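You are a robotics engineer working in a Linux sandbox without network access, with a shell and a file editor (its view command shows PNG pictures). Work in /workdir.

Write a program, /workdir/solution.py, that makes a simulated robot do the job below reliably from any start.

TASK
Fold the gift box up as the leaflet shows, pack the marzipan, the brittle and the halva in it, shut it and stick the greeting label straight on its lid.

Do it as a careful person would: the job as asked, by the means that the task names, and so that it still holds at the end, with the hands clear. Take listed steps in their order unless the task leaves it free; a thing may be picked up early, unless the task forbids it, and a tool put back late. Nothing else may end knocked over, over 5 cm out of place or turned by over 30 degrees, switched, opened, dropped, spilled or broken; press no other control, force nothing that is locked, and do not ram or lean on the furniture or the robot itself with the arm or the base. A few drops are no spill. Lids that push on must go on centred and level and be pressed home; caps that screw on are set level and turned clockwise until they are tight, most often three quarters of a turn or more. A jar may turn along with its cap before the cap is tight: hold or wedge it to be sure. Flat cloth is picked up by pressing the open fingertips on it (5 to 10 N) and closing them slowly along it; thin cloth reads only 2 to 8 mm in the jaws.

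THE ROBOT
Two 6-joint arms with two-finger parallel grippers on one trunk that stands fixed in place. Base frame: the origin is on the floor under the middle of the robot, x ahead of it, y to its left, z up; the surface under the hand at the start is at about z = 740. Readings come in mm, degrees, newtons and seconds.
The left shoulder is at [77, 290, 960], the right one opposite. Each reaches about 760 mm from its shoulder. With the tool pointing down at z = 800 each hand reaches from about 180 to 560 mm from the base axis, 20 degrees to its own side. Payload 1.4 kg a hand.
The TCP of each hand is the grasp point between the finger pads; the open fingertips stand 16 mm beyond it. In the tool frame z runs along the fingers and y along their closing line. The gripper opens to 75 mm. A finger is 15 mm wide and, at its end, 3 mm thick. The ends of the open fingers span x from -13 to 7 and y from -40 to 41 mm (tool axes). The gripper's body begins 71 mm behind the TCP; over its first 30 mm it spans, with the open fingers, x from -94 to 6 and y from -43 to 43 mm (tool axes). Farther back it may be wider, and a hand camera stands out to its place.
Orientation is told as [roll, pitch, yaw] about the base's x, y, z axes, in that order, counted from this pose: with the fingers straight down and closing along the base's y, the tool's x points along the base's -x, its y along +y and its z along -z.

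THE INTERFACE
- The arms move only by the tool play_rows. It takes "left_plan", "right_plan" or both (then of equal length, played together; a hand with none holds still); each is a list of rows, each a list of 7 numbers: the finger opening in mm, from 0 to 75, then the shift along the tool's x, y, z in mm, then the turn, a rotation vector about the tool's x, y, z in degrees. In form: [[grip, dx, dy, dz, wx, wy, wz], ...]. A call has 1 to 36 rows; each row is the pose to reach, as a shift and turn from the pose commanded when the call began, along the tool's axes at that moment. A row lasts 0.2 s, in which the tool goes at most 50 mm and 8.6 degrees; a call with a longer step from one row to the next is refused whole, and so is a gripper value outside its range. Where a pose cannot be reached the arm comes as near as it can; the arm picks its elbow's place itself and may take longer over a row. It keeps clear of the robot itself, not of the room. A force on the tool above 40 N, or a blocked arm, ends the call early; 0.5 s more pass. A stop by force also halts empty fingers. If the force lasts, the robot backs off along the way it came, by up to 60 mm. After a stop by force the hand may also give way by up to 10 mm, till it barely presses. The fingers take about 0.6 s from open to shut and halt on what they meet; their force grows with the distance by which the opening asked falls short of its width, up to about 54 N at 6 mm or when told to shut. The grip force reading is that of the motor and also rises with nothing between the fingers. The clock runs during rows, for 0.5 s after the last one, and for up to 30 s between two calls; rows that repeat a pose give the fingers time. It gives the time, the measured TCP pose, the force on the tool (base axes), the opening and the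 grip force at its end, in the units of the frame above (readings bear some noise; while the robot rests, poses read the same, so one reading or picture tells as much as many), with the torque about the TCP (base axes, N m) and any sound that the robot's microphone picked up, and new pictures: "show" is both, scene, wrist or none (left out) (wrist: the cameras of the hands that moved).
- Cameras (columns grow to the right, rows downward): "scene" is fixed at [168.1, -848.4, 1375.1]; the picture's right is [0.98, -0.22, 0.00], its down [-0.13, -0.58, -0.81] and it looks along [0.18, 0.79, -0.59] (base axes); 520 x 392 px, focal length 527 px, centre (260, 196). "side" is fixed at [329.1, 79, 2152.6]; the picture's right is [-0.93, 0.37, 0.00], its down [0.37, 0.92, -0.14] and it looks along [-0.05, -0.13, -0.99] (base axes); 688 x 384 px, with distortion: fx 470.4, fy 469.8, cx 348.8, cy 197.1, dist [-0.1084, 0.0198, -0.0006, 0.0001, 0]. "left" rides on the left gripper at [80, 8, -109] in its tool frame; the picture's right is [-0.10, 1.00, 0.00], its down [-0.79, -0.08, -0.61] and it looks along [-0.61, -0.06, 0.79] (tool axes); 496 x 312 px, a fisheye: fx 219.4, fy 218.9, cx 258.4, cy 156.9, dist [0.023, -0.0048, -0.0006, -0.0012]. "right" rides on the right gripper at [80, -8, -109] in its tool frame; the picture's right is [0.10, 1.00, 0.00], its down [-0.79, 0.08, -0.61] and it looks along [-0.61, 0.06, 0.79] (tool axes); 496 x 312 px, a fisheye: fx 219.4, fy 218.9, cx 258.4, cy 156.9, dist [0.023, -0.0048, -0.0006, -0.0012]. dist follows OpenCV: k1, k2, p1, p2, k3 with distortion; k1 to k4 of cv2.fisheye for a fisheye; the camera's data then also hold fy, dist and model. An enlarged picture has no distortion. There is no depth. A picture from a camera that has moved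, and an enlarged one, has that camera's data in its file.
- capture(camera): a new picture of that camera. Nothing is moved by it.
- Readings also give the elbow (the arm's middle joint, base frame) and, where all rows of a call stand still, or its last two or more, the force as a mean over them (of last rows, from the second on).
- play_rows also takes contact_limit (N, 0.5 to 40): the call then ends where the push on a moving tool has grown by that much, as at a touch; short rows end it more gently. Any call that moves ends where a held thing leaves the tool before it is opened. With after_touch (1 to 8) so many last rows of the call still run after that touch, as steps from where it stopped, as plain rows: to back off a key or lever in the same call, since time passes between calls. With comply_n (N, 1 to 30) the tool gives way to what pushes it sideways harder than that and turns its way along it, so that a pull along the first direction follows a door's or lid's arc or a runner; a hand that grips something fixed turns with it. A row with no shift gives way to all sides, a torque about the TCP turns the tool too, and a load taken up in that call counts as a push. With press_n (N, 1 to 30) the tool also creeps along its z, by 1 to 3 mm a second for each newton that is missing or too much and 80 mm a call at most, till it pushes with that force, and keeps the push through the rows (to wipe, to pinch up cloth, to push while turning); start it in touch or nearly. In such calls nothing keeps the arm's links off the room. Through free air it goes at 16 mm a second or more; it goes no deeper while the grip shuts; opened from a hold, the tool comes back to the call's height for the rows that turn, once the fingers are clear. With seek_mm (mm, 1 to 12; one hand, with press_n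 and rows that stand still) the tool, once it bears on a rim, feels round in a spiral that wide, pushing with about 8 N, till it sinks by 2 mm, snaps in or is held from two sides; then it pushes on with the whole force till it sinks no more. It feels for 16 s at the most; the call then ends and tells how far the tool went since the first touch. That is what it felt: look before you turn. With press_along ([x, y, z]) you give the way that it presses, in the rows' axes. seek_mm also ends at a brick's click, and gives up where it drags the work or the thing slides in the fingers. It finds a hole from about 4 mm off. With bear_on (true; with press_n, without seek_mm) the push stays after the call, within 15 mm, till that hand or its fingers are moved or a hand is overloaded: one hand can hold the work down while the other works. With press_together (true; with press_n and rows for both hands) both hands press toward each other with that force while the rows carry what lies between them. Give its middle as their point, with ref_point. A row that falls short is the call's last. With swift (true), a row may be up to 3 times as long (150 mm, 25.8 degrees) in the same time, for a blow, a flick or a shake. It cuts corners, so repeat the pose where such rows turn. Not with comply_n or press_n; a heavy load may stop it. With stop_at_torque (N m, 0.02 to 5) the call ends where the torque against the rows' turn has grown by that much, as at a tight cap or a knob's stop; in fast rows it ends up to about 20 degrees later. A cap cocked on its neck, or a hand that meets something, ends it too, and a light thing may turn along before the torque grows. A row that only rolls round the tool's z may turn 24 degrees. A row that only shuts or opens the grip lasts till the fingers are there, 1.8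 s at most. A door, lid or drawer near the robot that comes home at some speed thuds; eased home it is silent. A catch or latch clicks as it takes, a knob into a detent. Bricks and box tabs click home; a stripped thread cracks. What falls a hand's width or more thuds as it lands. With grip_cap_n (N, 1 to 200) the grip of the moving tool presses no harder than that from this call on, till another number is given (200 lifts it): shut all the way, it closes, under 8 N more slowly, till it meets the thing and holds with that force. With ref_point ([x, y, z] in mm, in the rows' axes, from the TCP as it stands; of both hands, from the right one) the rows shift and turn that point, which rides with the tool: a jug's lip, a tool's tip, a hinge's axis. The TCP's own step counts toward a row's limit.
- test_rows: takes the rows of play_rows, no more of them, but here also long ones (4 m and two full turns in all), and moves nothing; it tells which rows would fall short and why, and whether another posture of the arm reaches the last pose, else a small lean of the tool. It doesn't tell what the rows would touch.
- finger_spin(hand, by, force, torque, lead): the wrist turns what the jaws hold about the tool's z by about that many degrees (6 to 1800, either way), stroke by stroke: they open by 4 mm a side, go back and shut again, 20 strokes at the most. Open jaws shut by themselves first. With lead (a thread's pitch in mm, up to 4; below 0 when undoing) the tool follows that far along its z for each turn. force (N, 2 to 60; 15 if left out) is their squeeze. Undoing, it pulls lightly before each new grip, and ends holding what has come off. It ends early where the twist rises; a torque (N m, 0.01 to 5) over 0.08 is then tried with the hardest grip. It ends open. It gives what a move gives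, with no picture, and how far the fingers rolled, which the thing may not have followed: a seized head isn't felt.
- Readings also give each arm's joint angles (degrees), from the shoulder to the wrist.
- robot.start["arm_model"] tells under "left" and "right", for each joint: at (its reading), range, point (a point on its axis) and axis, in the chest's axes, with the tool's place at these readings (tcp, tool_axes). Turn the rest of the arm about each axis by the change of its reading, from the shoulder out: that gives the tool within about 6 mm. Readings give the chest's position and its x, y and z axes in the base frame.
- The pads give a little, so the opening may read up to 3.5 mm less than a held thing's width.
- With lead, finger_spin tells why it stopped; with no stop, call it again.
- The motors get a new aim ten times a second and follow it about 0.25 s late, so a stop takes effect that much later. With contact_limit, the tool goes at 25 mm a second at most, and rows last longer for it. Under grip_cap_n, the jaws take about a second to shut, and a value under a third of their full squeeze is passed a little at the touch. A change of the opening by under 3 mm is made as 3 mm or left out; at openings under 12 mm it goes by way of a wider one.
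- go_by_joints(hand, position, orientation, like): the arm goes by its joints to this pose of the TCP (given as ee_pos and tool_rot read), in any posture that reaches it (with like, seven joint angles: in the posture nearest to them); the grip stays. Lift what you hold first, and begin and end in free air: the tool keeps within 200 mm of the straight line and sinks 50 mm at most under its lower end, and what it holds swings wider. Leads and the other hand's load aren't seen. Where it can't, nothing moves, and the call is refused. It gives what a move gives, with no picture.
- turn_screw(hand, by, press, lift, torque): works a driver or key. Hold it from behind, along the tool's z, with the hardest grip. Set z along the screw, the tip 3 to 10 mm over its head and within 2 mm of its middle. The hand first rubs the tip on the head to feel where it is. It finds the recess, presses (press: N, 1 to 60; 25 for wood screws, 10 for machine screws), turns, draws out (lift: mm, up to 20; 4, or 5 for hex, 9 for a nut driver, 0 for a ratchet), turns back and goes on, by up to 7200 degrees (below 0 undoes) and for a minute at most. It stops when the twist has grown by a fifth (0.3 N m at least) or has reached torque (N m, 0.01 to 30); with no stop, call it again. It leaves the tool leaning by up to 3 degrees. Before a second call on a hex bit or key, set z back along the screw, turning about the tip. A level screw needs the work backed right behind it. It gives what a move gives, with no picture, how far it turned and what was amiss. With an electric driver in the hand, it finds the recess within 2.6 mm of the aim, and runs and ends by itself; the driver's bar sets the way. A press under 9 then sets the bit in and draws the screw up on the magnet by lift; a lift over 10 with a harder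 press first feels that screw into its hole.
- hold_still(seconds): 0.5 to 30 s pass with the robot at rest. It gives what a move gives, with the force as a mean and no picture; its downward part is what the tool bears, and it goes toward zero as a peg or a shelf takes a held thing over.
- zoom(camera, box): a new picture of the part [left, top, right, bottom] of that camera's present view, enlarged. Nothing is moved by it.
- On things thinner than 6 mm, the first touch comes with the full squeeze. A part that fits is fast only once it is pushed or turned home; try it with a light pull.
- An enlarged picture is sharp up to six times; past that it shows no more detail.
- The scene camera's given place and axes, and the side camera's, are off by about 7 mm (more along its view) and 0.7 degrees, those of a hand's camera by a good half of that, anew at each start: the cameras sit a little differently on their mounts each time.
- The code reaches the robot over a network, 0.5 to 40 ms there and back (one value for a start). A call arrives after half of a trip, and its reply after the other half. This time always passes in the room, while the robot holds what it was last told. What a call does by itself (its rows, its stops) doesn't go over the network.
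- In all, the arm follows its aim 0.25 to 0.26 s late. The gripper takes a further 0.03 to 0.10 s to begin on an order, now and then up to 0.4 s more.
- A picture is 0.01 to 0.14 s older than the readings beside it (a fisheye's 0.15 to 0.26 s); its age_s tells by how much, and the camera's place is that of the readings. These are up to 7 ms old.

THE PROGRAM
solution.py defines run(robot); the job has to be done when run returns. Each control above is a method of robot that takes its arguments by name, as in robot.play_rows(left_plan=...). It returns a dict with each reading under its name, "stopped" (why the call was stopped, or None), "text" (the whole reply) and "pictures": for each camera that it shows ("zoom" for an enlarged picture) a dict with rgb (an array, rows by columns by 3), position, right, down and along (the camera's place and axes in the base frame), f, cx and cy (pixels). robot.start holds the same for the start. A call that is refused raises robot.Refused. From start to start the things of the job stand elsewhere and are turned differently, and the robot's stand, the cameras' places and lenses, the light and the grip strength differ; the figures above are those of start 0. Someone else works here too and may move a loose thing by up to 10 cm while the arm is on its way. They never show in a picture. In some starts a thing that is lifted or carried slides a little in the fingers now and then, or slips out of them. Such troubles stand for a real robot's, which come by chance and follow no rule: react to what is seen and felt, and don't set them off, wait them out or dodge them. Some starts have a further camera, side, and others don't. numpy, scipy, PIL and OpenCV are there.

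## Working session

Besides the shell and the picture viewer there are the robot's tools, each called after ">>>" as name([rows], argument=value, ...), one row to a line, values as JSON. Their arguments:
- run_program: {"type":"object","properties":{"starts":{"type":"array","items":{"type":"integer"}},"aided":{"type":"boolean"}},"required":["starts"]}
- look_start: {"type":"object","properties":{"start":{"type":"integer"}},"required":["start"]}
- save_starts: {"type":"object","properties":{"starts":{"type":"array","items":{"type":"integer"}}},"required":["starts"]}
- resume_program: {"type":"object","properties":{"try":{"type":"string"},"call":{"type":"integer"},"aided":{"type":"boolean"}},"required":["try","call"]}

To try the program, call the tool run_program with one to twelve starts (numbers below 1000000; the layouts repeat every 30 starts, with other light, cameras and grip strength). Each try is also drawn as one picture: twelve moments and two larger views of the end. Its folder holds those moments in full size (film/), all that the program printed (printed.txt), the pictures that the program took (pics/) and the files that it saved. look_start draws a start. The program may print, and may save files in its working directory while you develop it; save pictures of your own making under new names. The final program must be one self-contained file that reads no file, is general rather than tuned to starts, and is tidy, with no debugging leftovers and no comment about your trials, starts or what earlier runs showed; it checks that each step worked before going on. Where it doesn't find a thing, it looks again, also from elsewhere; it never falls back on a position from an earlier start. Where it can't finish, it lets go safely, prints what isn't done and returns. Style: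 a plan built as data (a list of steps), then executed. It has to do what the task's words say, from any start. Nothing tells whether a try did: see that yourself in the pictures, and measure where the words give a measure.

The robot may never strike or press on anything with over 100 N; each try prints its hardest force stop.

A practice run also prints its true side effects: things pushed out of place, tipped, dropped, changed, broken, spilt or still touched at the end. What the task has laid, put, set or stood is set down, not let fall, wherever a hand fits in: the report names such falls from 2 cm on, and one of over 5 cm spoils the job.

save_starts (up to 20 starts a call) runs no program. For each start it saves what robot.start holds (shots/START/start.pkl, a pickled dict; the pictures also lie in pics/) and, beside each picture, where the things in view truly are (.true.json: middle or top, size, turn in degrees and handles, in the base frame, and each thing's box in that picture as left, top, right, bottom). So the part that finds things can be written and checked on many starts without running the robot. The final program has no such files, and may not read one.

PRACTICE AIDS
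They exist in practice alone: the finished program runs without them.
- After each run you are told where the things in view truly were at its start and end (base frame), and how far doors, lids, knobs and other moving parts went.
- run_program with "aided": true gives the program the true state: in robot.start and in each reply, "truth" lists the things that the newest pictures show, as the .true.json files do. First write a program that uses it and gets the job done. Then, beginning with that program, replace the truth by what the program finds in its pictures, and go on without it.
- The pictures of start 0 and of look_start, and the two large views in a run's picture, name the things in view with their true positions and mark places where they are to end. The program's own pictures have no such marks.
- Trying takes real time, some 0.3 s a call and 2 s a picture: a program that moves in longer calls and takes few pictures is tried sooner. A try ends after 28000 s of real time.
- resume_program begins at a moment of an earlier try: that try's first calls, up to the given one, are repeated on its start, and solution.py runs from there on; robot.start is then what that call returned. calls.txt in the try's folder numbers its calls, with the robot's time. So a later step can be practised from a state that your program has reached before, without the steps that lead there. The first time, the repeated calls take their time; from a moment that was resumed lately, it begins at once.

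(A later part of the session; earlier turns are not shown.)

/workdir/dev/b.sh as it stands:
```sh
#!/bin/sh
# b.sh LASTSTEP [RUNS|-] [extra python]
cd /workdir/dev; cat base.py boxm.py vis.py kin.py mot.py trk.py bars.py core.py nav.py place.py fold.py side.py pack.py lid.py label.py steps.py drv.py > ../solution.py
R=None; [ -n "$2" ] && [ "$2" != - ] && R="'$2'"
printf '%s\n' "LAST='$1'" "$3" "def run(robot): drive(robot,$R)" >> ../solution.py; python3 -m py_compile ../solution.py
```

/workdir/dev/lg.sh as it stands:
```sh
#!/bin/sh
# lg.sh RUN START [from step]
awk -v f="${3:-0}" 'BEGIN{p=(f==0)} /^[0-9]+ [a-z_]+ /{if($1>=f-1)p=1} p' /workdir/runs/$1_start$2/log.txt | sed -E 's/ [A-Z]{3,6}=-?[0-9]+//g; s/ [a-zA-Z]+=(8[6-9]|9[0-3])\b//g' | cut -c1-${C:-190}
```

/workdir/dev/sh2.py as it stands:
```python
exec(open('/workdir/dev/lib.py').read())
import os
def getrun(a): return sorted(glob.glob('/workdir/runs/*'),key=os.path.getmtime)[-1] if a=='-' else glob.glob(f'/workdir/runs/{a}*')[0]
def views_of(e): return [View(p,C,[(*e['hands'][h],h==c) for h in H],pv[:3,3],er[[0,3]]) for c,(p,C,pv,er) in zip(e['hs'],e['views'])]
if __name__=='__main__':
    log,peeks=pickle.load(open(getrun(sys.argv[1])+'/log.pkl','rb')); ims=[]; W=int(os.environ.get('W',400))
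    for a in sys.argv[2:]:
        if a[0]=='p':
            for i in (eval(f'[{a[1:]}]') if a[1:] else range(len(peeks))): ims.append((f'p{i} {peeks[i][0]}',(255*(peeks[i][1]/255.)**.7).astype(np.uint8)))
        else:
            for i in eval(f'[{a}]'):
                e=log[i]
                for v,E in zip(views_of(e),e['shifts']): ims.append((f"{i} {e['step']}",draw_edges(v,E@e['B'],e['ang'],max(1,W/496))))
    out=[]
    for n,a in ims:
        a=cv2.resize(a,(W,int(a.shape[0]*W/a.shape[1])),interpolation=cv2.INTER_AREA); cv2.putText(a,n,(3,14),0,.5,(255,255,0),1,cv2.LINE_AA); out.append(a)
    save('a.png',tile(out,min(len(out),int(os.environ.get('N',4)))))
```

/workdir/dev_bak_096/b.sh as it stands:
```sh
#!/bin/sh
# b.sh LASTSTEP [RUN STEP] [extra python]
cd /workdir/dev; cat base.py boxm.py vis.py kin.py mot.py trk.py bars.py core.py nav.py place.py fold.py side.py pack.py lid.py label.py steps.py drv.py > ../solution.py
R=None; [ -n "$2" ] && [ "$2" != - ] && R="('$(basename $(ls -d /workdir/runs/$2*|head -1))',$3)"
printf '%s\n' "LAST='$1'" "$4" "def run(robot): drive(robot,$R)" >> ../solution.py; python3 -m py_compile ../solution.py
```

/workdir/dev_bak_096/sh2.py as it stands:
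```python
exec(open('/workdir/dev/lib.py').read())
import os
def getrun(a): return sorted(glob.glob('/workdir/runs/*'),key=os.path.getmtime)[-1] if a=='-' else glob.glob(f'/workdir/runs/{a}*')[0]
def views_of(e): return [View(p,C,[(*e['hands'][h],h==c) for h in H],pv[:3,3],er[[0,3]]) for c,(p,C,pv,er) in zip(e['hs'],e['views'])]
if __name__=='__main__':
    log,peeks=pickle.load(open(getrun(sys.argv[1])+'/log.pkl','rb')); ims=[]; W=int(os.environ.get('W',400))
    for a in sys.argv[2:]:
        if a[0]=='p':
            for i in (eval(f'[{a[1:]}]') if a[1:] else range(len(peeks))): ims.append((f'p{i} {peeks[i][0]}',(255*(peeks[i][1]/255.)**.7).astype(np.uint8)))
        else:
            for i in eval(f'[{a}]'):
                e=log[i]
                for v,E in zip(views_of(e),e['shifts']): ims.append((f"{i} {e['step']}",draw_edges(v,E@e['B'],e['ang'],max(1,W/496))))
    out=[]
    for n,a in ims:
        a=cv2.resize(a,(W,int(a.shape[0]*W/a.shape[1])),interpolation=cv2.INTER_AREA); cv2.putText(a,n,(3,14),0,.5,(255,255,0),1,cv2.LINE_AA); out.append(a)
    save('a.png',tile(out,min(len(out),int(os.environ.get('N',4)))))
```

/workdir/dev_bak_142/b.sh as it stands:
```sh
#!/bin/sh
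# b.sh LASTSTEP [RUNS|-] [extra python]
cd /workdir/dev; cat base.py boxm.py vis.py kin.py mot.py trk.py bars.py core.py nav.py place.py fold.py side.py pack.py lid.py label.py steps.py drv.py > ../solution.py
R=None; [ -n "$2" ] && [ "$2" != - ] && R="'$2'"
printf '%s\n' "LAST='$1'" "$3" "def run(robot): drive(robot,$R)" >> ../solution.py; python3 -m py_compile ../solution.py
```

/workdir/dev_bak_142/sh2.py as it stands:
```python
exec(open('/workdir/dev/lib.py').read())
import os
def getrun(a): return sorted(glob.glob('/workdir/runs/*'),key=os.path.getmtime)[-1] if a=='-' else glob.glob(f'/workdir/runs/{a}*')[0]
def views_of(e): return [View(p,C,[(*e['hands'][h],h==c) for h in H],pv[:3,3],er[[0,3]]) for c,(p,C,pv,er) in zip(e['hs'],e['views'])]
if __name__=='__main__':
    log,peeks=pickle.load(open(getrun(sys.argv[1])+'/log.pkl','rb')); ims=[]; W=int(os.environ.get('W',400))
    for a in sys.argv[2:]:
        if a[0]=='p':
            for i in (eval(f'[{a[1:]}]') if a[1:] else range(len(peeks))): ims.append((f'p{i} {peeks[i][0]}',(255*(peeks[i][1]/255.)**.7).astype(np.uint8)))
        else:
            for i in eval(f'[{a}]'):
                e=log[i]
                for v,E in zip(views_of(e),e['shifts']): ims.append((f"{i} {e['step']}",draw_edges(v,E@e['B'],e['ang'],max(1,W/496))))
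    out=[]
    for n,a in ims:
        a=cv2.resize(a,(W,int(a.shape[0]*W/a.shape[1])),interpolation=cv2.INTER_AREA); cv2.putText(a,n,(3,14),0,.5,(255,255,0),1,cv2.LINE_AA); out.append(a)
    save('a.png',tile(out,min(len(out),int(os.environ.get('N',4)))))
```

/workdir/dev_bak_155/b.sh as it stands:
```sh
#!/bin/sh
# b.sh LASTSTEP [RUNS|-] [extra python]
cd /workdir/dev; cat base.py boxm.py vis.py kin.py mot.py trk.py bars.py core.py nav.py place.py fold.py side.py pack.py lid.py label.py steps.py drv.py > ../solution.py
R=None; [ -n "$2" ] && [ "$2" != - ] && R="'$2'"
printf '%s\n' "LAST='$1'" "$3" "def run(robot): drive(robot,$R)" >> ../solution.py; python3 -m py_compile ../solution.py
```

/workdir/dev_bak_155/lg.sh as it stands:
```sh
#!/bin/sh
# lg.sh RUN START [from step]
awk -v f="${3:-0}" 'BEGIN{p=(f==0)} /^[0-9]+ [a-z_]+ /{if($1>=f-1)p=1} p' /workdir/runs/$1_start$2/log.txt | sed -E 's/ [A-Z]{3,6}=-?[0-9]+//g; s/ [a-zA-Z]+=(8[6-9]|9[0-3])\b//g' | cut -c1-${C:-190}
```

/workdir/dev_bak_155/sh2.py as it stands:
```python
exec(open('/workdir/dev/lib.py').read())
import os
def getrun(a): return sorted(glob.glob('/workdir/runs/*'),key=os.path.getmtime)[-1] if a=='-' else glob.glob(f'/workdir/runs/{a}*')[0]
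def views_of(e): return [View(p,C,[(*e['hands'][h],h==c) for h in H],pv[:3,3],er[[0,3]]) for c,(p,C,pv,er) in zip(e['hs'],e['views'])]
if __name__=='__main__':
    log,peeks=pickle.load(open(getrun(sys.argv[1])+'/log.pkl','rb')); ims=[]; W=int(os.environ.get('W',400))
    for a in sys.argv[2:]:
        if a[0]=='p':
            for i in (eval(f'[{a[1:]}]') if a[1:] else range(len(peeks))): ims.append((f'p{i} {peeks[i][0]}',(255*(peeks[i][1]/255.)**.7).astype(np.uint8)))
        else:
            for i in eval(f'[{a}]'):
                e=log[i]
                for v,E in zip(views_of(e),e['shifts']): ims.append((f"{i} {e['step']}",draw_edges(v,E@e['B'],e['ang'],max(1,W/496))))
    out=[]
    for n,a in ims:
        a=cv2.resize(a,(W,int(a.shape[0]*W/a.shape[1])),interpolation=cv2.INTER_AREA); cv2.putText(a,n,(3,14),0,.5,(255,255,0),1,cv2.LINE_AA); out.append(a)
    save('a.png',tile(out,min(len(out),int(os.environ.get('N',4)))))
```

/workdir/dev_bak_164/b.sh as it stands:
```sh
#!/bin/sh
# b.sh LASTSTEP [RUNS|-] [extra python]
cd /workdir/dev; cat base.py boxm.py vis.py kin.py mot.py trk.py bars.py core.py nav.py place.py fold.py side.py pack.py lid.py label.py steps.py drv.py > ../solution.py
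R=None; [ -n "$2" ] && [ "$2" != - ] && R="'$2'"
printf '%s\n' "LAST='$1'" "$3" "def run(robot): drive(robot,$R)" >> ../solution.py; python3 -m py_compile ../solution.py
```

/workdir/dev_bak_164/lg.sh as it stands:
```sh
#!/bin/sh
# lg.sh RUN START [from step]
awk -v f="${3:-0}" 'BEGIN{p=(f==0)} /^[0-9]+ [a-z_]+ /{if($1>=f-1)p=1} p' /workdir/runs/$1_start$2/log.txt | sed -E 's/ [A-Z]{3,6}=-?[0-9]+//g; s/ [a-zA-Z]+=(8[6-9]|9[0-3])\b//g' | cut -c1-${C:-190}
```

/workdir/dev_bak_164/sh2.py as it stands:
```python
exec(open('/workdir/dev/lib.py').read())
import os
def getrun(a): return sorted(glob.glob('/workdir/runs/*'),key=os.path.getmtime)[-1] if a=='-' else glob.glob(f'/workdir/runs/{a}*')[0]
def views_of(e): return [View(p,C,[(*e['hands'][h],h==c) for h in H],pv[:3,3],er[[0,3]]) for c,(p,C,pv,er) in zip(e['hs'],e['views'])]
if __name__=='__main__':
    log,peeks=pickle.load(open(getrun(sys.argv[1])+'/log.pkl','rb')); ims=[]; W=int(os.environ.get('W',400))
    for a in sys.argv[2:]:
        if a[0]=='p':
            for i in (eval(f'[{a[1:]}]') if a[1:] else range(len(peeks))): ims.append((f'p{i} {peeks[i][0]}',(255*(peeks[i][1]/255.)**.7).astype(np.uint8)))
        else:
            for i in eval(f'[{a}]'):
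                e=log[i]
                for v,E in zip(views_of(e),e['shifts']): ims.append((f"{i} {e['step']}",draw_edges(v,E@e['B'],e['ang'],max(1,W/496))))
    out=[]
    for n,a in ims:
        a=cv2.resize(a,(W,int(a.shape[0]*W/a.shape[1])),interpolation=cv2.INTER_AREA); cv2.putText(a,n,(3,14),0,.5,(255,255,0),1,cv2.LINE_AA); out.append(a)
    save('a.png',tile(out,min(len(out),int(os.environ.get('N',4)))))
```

```bash
cd /workdir && W=400 N=4 python3 dev/sh2.py 174_start3 56,57 p0,1,2 && cp v/a.png v/b.png && C=190 dev/lg.sh 174 12 32 | grep -v "^   hold\|^to \|HEARD" | head -60; W=400 N=4 python3 dev/sh2.py 174_start12 p
```

```text
31 pick brittle @ 316 373,-19,6,0
   in hand 0.72 0,-0,0 0,-1,-1
   lies 2,-50,10,-178,0 -47
32 pack brittle @ 328 373,-19,6,0
33 park right @ 329 373,-19,6,0
   spot halva 0.12 8,-1,-1 e 2,7,-1
   found halva=0.00
   found halva=0.38
   found halva=0.38
   found halva=0.38
   found halva=0.38
pack the halva: the halva is not to be found
35 recover @ 349 373,-19,6,0 innerL=95 topL=84
36 park right @ 350 373,-19,6,0 innerL=95 topL=84
   spot halva 0.10 8,-1,0 e -2,6,-1
   found halva=0.00
   found halva=0.48
   found halva=0.48
   found halva=0.80
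   spot halva 0.88 4,1,-2 e -1,1,1
   reach -1,0,-2
   spot halva 0.85 0,-0,0 e -1,0,-2
   reach -0,-1,2
   gap 45.8 0,-22,0 True 74
37 pick halva @ 370 373,-19,6,0
   in hand 0.73 -1,-0,2 0,1,-0
   lies 1,12,10,178,0 13
38 pack halva @ 382 373,-19,6,0 innerL=95 topL=84
39 hold_tuck left @ 387 373,-19,6,0 topL=84
40 crease_wing right @ 393 373,-17,7,0 topL=84
41 hold_tuck right @ 399 374,-17,7,0 innerL=95 topL=84
42 crease_wing left @ 406 376,-17,5,0 innerL=95 topL=84 wingL=83
43 pin_box left @ 409 376,-17,5,0 innerL=95 topL=84 wingL=83
44 fold_tuck right @ 414 375,-19,5,0 innerL=95 topL=84 tuck=67 wingL=83
  look#60 lr 921 0.80 d-5,-2,-1(67)
shut the lid: the lid is not shut
  look#61 lr 875 0.63 d-1,-1,-1(67)
46 recover @ 433 312,-33,8,0 tuck=67 wingL=83
  look#62 r 413 0.59 d-0,0,-1(67)
   HITCH row 10 (row 10: the arm would meet the other arm; short by 9.0 mm and 1.0 degrees) 344,-63,954 F4,-2,1 F6,5,3
   HITCH row 1 (row 1: the arm would meet the other arm; short by 11.0 mm and 1.0 degrees) 338,-64,951 F4,-1,1 F6,5,3
   HITCH row 1 (row 1: the arm would meet the other arm; short by 15.0 mm and 2.0 degrees) 340,-64,945 F4,-2,2 F4,4,0
   HITCH row 1 (row 1: the arm would meet the other arm; short by 33.0 mm and 5.0 degrees) 341,-63,938 F4,-1,2 F5,5,2
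   HITCH row 6 (row 6: the arm would meet the other arm; short by 9.0 mm and 4.0 degrees) 297,-70,877 F3,-1,1 F2,3,5
   HITCH row 1 (row 1: the arm would meet the other arm; short by 12.0 mm and 6.0 degrees) 293,-70,872 F3,-1,1 F3,3,4
   HITCH row 1 (row 1: the arm would meet the other arm; short by 9.0 mm and 5.0 degrees) 289,-71,866 F4,-2,0 F3,4,5
   HITCH row 1 (row 1: the arm would meet the other arm; short by 12.0 mm and 6.0 degrees) 286,-71,860 F4,-1,1 F3,4,4
   HITCH row 1 (row 1: the arm would meet the other arm; short by 15.0 mm and 8.0 degrees) 282,-72,854 F3,-3,1 F3,3,5
   HITCH row 1 (row 1: the arm would meet the other arm; short by 12.0 mm and 6.0 degrees) 280,-72,848 F3,-2,2 F4,3,5
shut the lid: row 1 (row 1: the arm would meet the other arm; short by 12.0 mm and 6.0 degrees)
  look#63 lr 893 0.70 d-2,-1,-1 tuck=82(73)
48 recover @ 457 314,-34,9,0 tuck=73 wingL=84
   HITCH row 8 (row 8: the arm would meet the other arm; short by 10.0 mm and 1.0 degrees) 361,-59,963 F-4,2,-1 F4,4,3
   HITCH row 1 (row 1: the arm would meet the other arm; short by 16.0 mm and 2.0 degrees) 355,-60,959 F-4,2,-2 F5,5,2
   HITCH row 1 (row 1: the arm would meet the other arm; short by 22.0 mm and 2.0 degrees) 350,-61,956 F-4,3,-1 F6,4,3
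   HITCH row 1 (row 1: the arm would meet the other arm; short by 30.0 mm and 2.0 degrees) 344,-62,952 F-4,3,-2 F5,4,2
   HITCH row 1 (row 1: the arm would meet the other arm; short by 36.0 mm and 2.0 degrees) 338,-63,949 F-3,3,-2 F6,3,3
   HITCH row 1 (row 1: the arm would meet the other arm; short by 38.0 mm and 4.0 degrees) 340,-62,942 F-4,2,-1 F4,4,2
shut the lid: row 1 (row 1: the arm would meet the other arm; short by 38.0 mm and 4.0 degrees)
50 recover @ 474 314,-34,9,0 tuck=73 wingL=84
```

View /workdir/v/b.png

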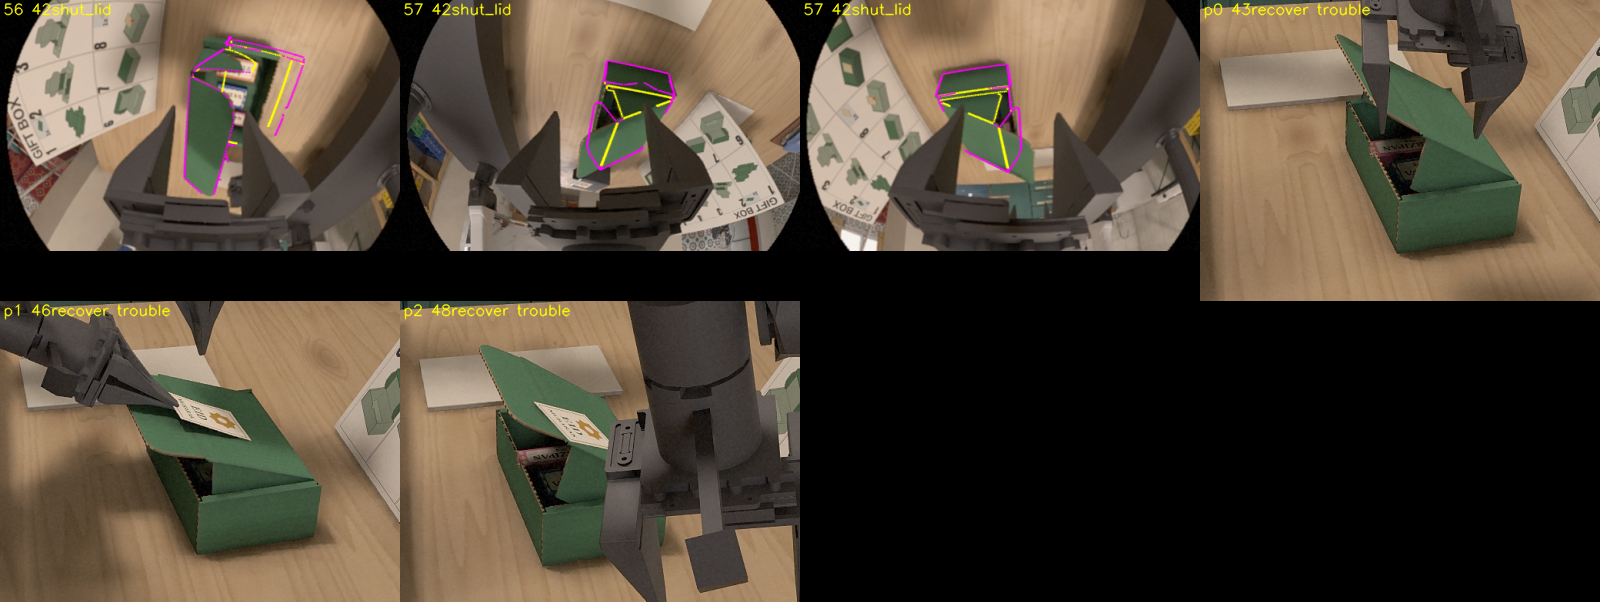

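View /workdir/v/a.png

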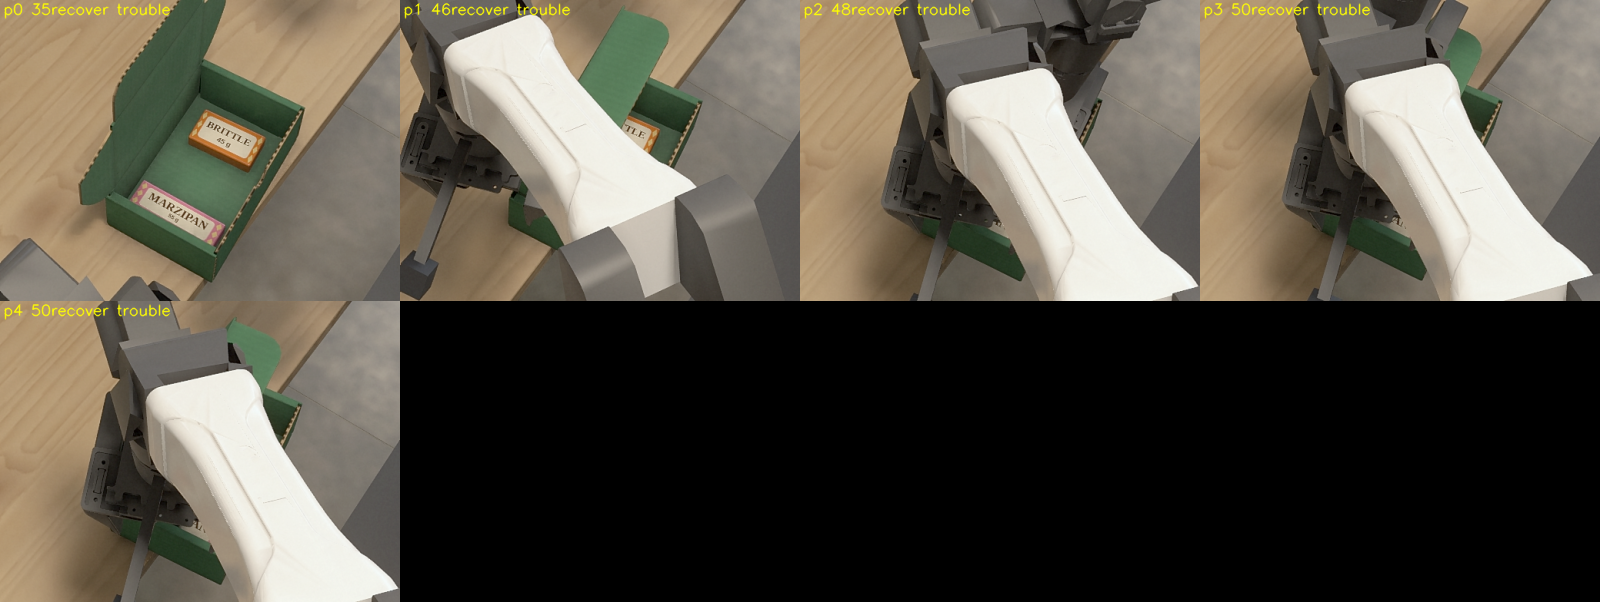

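```bash
cd /workdir && dev/b.sh shut_lid 174 'MAXT=0; PEEK=0; TSTEP=("4",); TRACE=(2,"lid","tuck","wingL","wingR"); TPEEK=dict(size=150,at=(0,0,100))'; cat dev/tr.sh
```

```text
#!/bin/sh
# tr.sh RUN...: trace lines, shortened
for r in "$@"; do echo == $r; sed -E 's/ -?[0-9]+,-?[0-9]+,74,-?[0-9]+,[0-9]+//; s/   mv //; s/ [A-Z]{3,6}=-?[0-9]+//g' /workdir/runs/$r*/log.txt | grep -v "${X:-^   hold}" | cut -c1-${C:-150} | head -${N:-40}; done
```

>>> resume_program(try="174_start3", call=367, aided=true)

```text
start 3: the program ran to its end; ended at 902 s after 121 calls; force stops 0; side effects: none; picture: runs/175_start3/film.png
truly, at the start (base frame, mm): gift box middle [235.0, -115.0, 741.0], turned -93.0 degrees; marzipan middle [410.0, 258.0, 757.0], turned 89.0 degrees; gift box inside top [239.0, -115.0, 743.0], turned -93.0 degrees; brittle middle [328.0, 255.0, 756.0], turned 93.0 degrees; halva middle [246.0, 251.0, 757.0], turned 97.0 degrees; greeting label middle [377.0, -392.0, 815.0], turned -105.0 degrees; gift box back wall middle [328.0, -120.0, 741.0], turned to -0.0 degrees (shut 90.0, open 0.0); gift box left inner wall middle [246.0, 84.0, 741.0], turned to 0.0 degrees (shut 90.0, open 0.0); gift box left wall top middle [244.0, 50.0, 741.0], turned to 0.0 degrees (shut 90.0, open 0.0); gift box right back ear middle [320.0, -242.0, 741.0], turned to 0.0 degrees (shut 90.0, open 0.0); gift box left back ear middle [333.0, 2.0, 741.0], turned to 0.0 degrees (shut 90.0, open 0.0); gift box lid middle [419.0, -125.0, 741.0], turned to -0.0 degrees (shut 90.0, open 0.0); gift box left outer wall middle [242.0, 15.0, 741.0], turned to 0.0 degrees (shut 90.0, open 0.0); gift box right outer wall middle [228.0, -245.0, 741.0], turned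 to 0.0 degrees (shut 90.0, open 0.0); gift box right lid wing middle [414.0, -235.0, 741.0], turned to 0.0 degrees (shut 90.0, open 0.0); sweets board middle [328.0, 255.0, 744.0], turned 93.0 degrees
truly, at the end (base frame, mm): gift box middle [432.0, -13.0, 741.0], turned -81.0 degrees; marzipan middle [423.0, 49.0, 752.0], turned -173.0 degrees; brittle middle [438.0, -62.0, 751.0], turned -171.0 degrees; halva middle [429.0, -1.0, 752.0], turned -172.0 degrees; greeting label middle [377.0, -392.0, 815.0], turned -105.0 degrees; gift box left lid wing middle [414.0, 73.0, 819.0], turned to 88.2 degrees (shut 90.0, open 0.0); gift box right lid wing middle [442.0, -99.0, 819.0], turned to 90.3 degrees (shut 90.0, open 0.0); gift box left wall top middle [417.0, 81.0, 805.0], turned to 88.7 degrees (shut 90.0, open 0.0); gift box right wall top middle [447.0, -107.0, 805.0], turned to 84.8 degrees (shut 90.0, open 0.0); gift box tuck flap middle [365.0, -24.0, 874.0], turned to 26.2 degrees (shut 90.0, open 0.0); gift box left outer wall middle [416.0, 84.0, 773.0], turned to 89.6 degrees (shut 90.0, open 0.0); gift box right outer wall middle [448.0, -110.0, 773.0], turned to 89.6 degrees (shut 90.0, open 0.0); gift box left inner wall middle [417.0, 77.0, 774.0], turned to 90.7 degrees (shut 90.0, open 0.0); gift box right inner wall middle [446.0, -103.0, 774.0], turned to 94.5 degrees (shut 90.0, open 0.0); gift box lid middle [442.0, -11.0, 838.0], turned to 55.2 degrees (shut 90.0, open 0.0); sweets board middle [329.0, 254.0, 744.0], turned 93.0 degrees
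truly, parts that move: gift box back wall turns from 90 (shut) to 0 (open) degrees: -0 at the start, -0 to 137.6 on the way, 89.5 at the end; gift box left inner wall turns from 90 (shut) to 0 (open) degrees: 0 at the start, -0.9 to 101.2 on the way, 90.7 at the end; gift box left wall top turns from 90 (shut) to 0 (open) degrees: 0 at the start, 0 to 98.9 on the way, 88.7 at the end; gift box right back ear turns from 90 (shut) to 0 (open) degrees: 0 at the start, -0.6 to 148.8 on the way, 89.5 at the end; gift box left back ear turns from 90 (shut) to 0 (open) degrees: 0 at the start, -1.7 to 147.8 on the way, 89.6 at the end; gift box lid turns from 90 (shut) to 0 (open) degrees: -0 at the start, -2.7 to 87.4 on the way, 55.2 at the end; gift box left outer wall turns from 90 (shut) to 0 (open) degrees: 0 at the start, 0 to 90.4 on the way, 89.6 at the end; gift box right outer wall turns from 90 (shut) to 0 (open) degrees: 0 at the start, -0.1 to 90.4 on the way, 89.6 at the end
END 43recover 488 ['42shut_lid@485']
```

>>> resume_program(try="174_start12", call=406, aided=true)

```text
start 12: the program ran to its end; ended at 975 s after 123 calls; force stops 0; side effects: none; picture: runs/176_start12/film.png
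truly, at the start (base frame, mm): gift box middle [462.0, -98.0, 741.0], turned -119.0 degrees; marzipan middle [439.0, 326.0, 757.0], turned -134.0 degrees; gift box inside top [466.0, -100.0, 743.0], turned -119.0 degrees; brittle middle [501.0, 274.0, 756.0], turned -130.0 degrees; halva middle [564.0, 221.0, 757.0], turned -126.0 degrees; greeting label middle [551.0, -481.0, 815.0], turned -109.0 degrees; gift box right front ear middle [323.0, -160.0, 741.0], turned to -0.0 degrees (shut 90.0, open 0.0); gift box front wall middle [381.0, -53.0, 741.0], turned to 0.0 degrees (shut 90.0, open 0.0); gift box right outer wall middle [399.0, -212.0, 741.0], turned to 0.0 degrees (shut 90.0, open 0.0); gift box right wall top middle [382.0, -242.0, 741.0], turned to 0.0 degrees (shut 90.0, open 0.0); gift box right inner wall middle [365.0, -272.0, 741.0], turned to 0.0 degrees (shut 90.0, open 0.0); gift box right back ear middle [483.0, -250.0, 741.0], turned to 0.0 degrees (shut 90.0, open 0.0); gift box left front ear middle [442.0, 53.0, 741.0], turned to -0.0 degrees (shut 90.0, open 0.0); gift box back wall middle [544.0, -144.0, 741.0], turned to -0.0 degrees (shut 90.0, open 0.0); gift box left outer wall middle [526.0, 15.0, 741.0], turned to 0.0 degrees (shut 90.0, open 0.0); gift box left wall top middle [543.0, 45.0, 741.0], turned to 0.0 degrees (shut 90.0, open 0.0)
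truly, at the end (base frame, mm): gift box middle [314.0, -34.0, 741.0], turned -81.0 degrees; marzipan middle [306.0, 28.0, 752.0], turned -172.0 degrees; brittle middle [324.0, -85.0, 751.0], turned -169.0 degrees; halva middle [315.0, -23.0, 752.0], turned -173.0 degrees; greeting label middle [551.0, -481.0, 815.0], turned -109.0 degrees; gift box right lid wing middle [353.0, -116.0, 858.0], turned to 91.8 degrees (shut 90.0, open 0.0); gift box left lid wing middle [325.0, 58.0, 858.0], turned to 83.3 degrees (shut 90.0, open 0.0); gift box right wall top middle [330.0, -128.0, 805.0], turned to 88.6 degrees (shut 90.0, open 0.0); gift box tuck flap middle [320.0, -34.0, 923.0], turned to 70.6 degrees (shut 90.0, open 0.0); gift box left wall top middle [299.0, 59.0, 804.0], turned to 93.4 degrees (shut 90.0, open 0.0); gift box lid middle [362.0, -27.0, 863.0], turned to 14.8 degrees (shut 90.0, open 0.0); gift box right outer wall middle [330.0, -132.0, 773.0], turned to 89.6 degrees (shut 90.0, open 0.0); gift box right inner wall middle [329.0, -125.0, 774.0], turned to 90.8 degrees (shut 90.0, open 0.0); gift box left outer wall middle [298.0, 63.0, 773.0], turned to 89.6 degrees (shut 90.0, open 0.0); gift box left inner wall middle [299.0, 56.0, 773.0], turned to 86.0 degrees (shut 90.0, open 0.0); gift box back wall middle [375.0, -24.0, 773.0], turned to 89.1 degrees (shut 90.0, open 0.0)
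truly, parts that move: gift box right front ear turns from 90 (shut) to 0 (open) degrees: -0 at the start, -43.2 to 148.8 on the way, 89.5 at the end; gift box front wall turns from 90 (shut) to 0 (open) degrees: 0 at the start, -0.1 to 150.6 on the way, 90.4 at the end; gift box right outer wall turns from 90 (shut) to 0 (open) degrees: 0 at the start, 0 to 90.4 on the way, 89.6 at the end; gift box right wall top turns from 90 (shut) to 0 (open) degrees: 0 at the start, 0 to 91 on the way, 88.6 at the end; gift box right inner wall turns from 90 (shut) to 0 (open) degrees: 0 at the start, 0 to 109.4 on the way, 90.8 at the end; gift box right back ear turns from 90 (shut) to 0 (open) degrees: 0 at the start, -4.8 to 150.3 on the way, 89.5 at the end; gift box left front ear turns from 90 (shut) to 0 (open) degrees: -0 at the start, -43.8 to 144.8 on the way, 90 at the end; gift box back wall turns from 90 (shut) to 0 (open) degrees: -0 at the start, -0 to 139.1 on the way, 89.1 at the end
END 46recover 529 ['45shut_lid@526']
```

```bash
cd /workdir && N=32 C=170 dev/tr.sh 175 176; W=320 N=5 python3 dev/sh2.py 175 p0,1,3,5,8; cp v/a.png v/b.png;  W=320 N=5 python3 dev/sh2.py 176 p0,1,5,9,10,11,12,13,14,15
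```

```text
== 175
    0 369,-19,7,0  lid=0.1 tuck=0.4 wingL=87.4 wingR=90.4 -47,101,64 e-3,4,-1 F1,2,3 F-6,-3,-5
    2 369,-19,7,0  lid=0.1 tuck=0.4 wingL=87.4 wingR=90.4 -60,117,43 e-16,21,-22 F-0,0,2 F-6,-3,-3
40 pin_box left @ 379 369,-19,7,0 earBL=90 earFL=90 front=90 innerL=90 outerL=90 topL=89 wingL=87 wingR=90
    0 369,-20,8,0  lid=0.6 tuck=6.0 wingL=87.4 wingR=90.4 58,-50,198 e-8,-0,-3 F1,1,2 F7,3,4
    2 394,-15,9,0  lid=6.2 tuck=17.5 wingL=87.4 wingR=90.4 66,-49,196 e-9,1,-2 F1,1,3 F4,3,2
    4 411,-13,9,0  lid=5.5 tuck=37.2 wingL=87.4 wingR=90.4 80,-49,192 e-3,1,1 F1,0,1 F4,3,2
    6 418,-11,8,0  lid=1.2 tuck=61.5 wingR=90.4 94,-47,187 e1,3,5 F1,1,2 F0,-1,6
    8 421,-10,8,2  lid=0.1 tuck=83.2 wingR=90.3 104,-47,181 e2,3,10 F0,-0,3 F-0,1,5
    10 422,-10,8,3  lid=-0.1 tuck=93.0 wingL=87.4 wingR=90.3 109,-46,177 e1,4,13 F-0,0,2 F-5,-2,6
    0 421,-13,8,8  lid=9.5 tuck=63.0 wingL=87.4 wingR=90.3 45,-49,191 e1,1,5 F0,0,2 F4,2,-0
    2 419,-13,8,9  lid=8.3 tuck=50.8 wingL=87.4 wingR=90.3 43,-51,198 e4,-1,9 F0,1,1 F0,0,0
    0 418,-15,6,0  lid=5.4 tuck=51.3 wingL=87.3 wingR=90.3 46,-49,193 e-0,1,2 F-0,0,2 F-2,0,-4
    2 418,-15,6,0  lid=5.4 tuck=51.3 wingL=87.3 wingR=90.3 -21,-56,231 e3,4,6 F0,0,2 F4,2,2
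41 fold_tuck right @ 431 418,-15,6,0 earBL=90 front=90 innerL=90 lid=5 outerL=90 topL=89 tuck=51 wingL=87 wingR=90
  look#1 r 225 0.48 d-46,-9,-1 tuck=68(51) lid=-8(5)
    0 418,-15,6,0  lid=5.4 tuck=51.3 wingL=87.3 wingR=90.3 56,-30,194 e-3,2,-8 F-0,0,1 F1,0,3
    2 418,-15,6,0  lid=4.9 tuck=51.3 wingL=87.3 wingR=90.3 59,-32,177 e5,0,12 F-1,0,1 F-9,-5,2
    4 418,-15,6,0  lid=37.8 tuck=21.0 wingL=87.3 wingR=90.3 6,-31,154 e-6,1,12 F-1,0,2 F4,5,8
    0 424,-15,8,0  lid=63.8 tuck=12.8 wingL=88.4 wingR=90.3 -20,-35,108 e-5,-3,-2 F-0,1,1 F3,4,3
    2 424,-15,8,0  lid=72.8 tuck=20.6 wingL=88.6 wingR=90.3 -27,-33,82 e-1,-1,1 F0,-0,1 F0,-0,5
    4 426,-14,8,0  lid=78.3 tuck=15.4 wingL=88.8 wingR=90.3 -29,-33,71 e-1,-1,-2 F0,1,2 F-0,1,6
    0 429,-14,8,0  lid=78.4 tuck=23.8 wingL=88.8 wingR=90.3 -38,-33,75 e-0,-1,-4 F-2,-1,-4 F-3,-4,2
    2 432,-13,9,0  lid=87.2 tuck=25.7 wingL=89.0 wingR=90.3 -51,-33,58 e-2,-1,-5 F-1,-0,-4 F2,-1,4
    4 432,-13,9,0  lid=87.4 tuck=25.8 wingL=89.0 wingR=90.3 -53,-33,56 e-4,-1,-7 F-0,-0,-3 F-1,-4,3
  look#2 lr 695 0.61 d-2,-11,-2 tuck=89(26)
shut the lid: the box is not to be made out
== 176
    0 376,-17,5,0  lid=-0.8 tuck=-0.4 wingL=83.4 wingR=92.1 -48,99,66 e-4,2,0 F0,2,10 F7,6,5
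    2 376,-17,5,0  lid=-0.8 tuck=-0.4 wingL=83.4 wingR=92.1 -48,100,64 e-4,4,-2 F0,1,19 F8,5,5
43 pin_box left @ 418 376,-17,5,0 earBL=90 earFL=90 front=90 innerL=95 outerL=90 topL=84 wingL=83 wingR=92
    0 376,-17,5,0  lid=-0.6 tuck=5.4 wingL=83.4 wingR=92.1 59,-48,199 e-10,2,-1 F0,2,18 F8,4,4
    2 376,-17,5,0  lid=-4.0 tuck=27.1 wingL=83.4 wingR=92.1 64,-48,198 e-13,2,1 F1,2,19 F4,3,5
    4 376,-17,6,0  lid=-9.9 tuck=54.5 wingL=83.4 wingR=92.1 78,-48,192 e-7,2,1 F0,2,18 F2,2,4
    6 376,-17,6,0  lid=-17.6 tuck=82.2 wingL=83.4 wingR=92.1 92,-47,180 e-3,3,-1 F-0,2,19 F-1,-2,5
    8 376,-17,6,0  lid=-24.5 tuck=107.1 wingL=83.4 wingR=92.1 102,-46,168 e-3,4,-2 F-0,2,18 F-1,-2,5
    10 377,-17,6,0  lid=-28.5 tuck=119.7 wingL=83.4 wingR=92.1 109,-47,161 e-1,3,-3 F-1,2,17 F-6,-2,5
    0 377,-17,6,0  lid=-5.3 tuck=83.6 wingL=83.4 wingR=92.1 47,-49,184 e-0,1,-2 F-1,2,18 F3,1,0
    2 375,-19,5,0  lid=-3.3 tuck=69.2 wingL=83.4 wingR=92.1 42,-52,189 e0,-2,-2 F-0,2,18 F-0,-0,0
    0 375,-19,5,0  lid=-3.2 tuck=69.0 wingL=83.4 wingR=92.1 49,-48,193 e1,2,2 F-0,2,17 F-0,0,-4
    2 375,-19,5,0  lid=-2.9 tuck=67.0 wingL=83.4 wingR=92.1 -18,-54,233 e3,6,6 F-0,3,17 F3,4,2
44 fold_tuck right @ 470 375,-19,5,0 back=90 earFL=90 front=90 innerL=95 outerL=90 topL=84 topR=89 tuck=67 wingL=83 wingR=92
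    0 375,-19,5,0  lid=-2.9 tuck=69.5 wingL=83.4 wingR=92.0 74,-30,199 e-2,2,-6 F-1,2,17 F-9,-8,-5
    2 375,-19,5,0  lid=4.6 tuck=105.0 wingL=83.4 wingR=92.0 58,-30,171 e-9,2,2 F-1,1,17 F-3,1,5
    4 375,-19,5,0  lid=16.4 tuck=117.7 wingL=83.4 wingR=92.0 10,-32,145 e-2,-0,3 F-0,3,17 F6,4,4
    0 375,-20,4,0  lid=22.1 tuck=127.3 wingL=83.5 wingR=92.0 3,-31,124 e18,1,15 F-0,3,18 F5,2,4
   HITCH stopped in row 6 (right hand): the held thing left the tool; the commanded pose is now the 344,-53,837 F-0,1,4 F1,1,1
    2 374,-20,4,0  lid=39.6 tuck=128.9 wingL=88.3 wingR=92.0 -10,-30,99 e16,2,17 F-3,2,15 F-1,-2,7
   HITCH stopped in row 3 (right hand): the held thing left the tool; the commanded pose is now the 341,-53,828 F-1,2,3 F1,-1,2
    4 370,-22,1,0  lid=39.1 tuck=125.2 wingL=88.1 wingR=92.0 -8,-31,92 e20,1,19 F3,0,10 F1,-2,7
    0 354,-19,2,0  lid=21.4 tuck=124.0 wingL=83.5 wingR=92.0 -8,-26,94 e29,6,14 F-0,-1,-4 F-1,-4,6
    2 354,-19,2,0  lid=16.5 tuck=102.8 wingL=83.4 wingR=92.0 -11,-24,93 e38,8,29 F-2,-1,-3 F2,0,18
    4 354,-19,2,0  lid=17.0 tuck=102.8 wingL=83.4 wingR=92.0 -13,-25,90 e36,7,27 F-1,-1,-3 F1,-1,23
  look#2 lr 883 0.80 d-6,-2,-1 tuck=89(71)
shut the lid: the lid is not shut
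```

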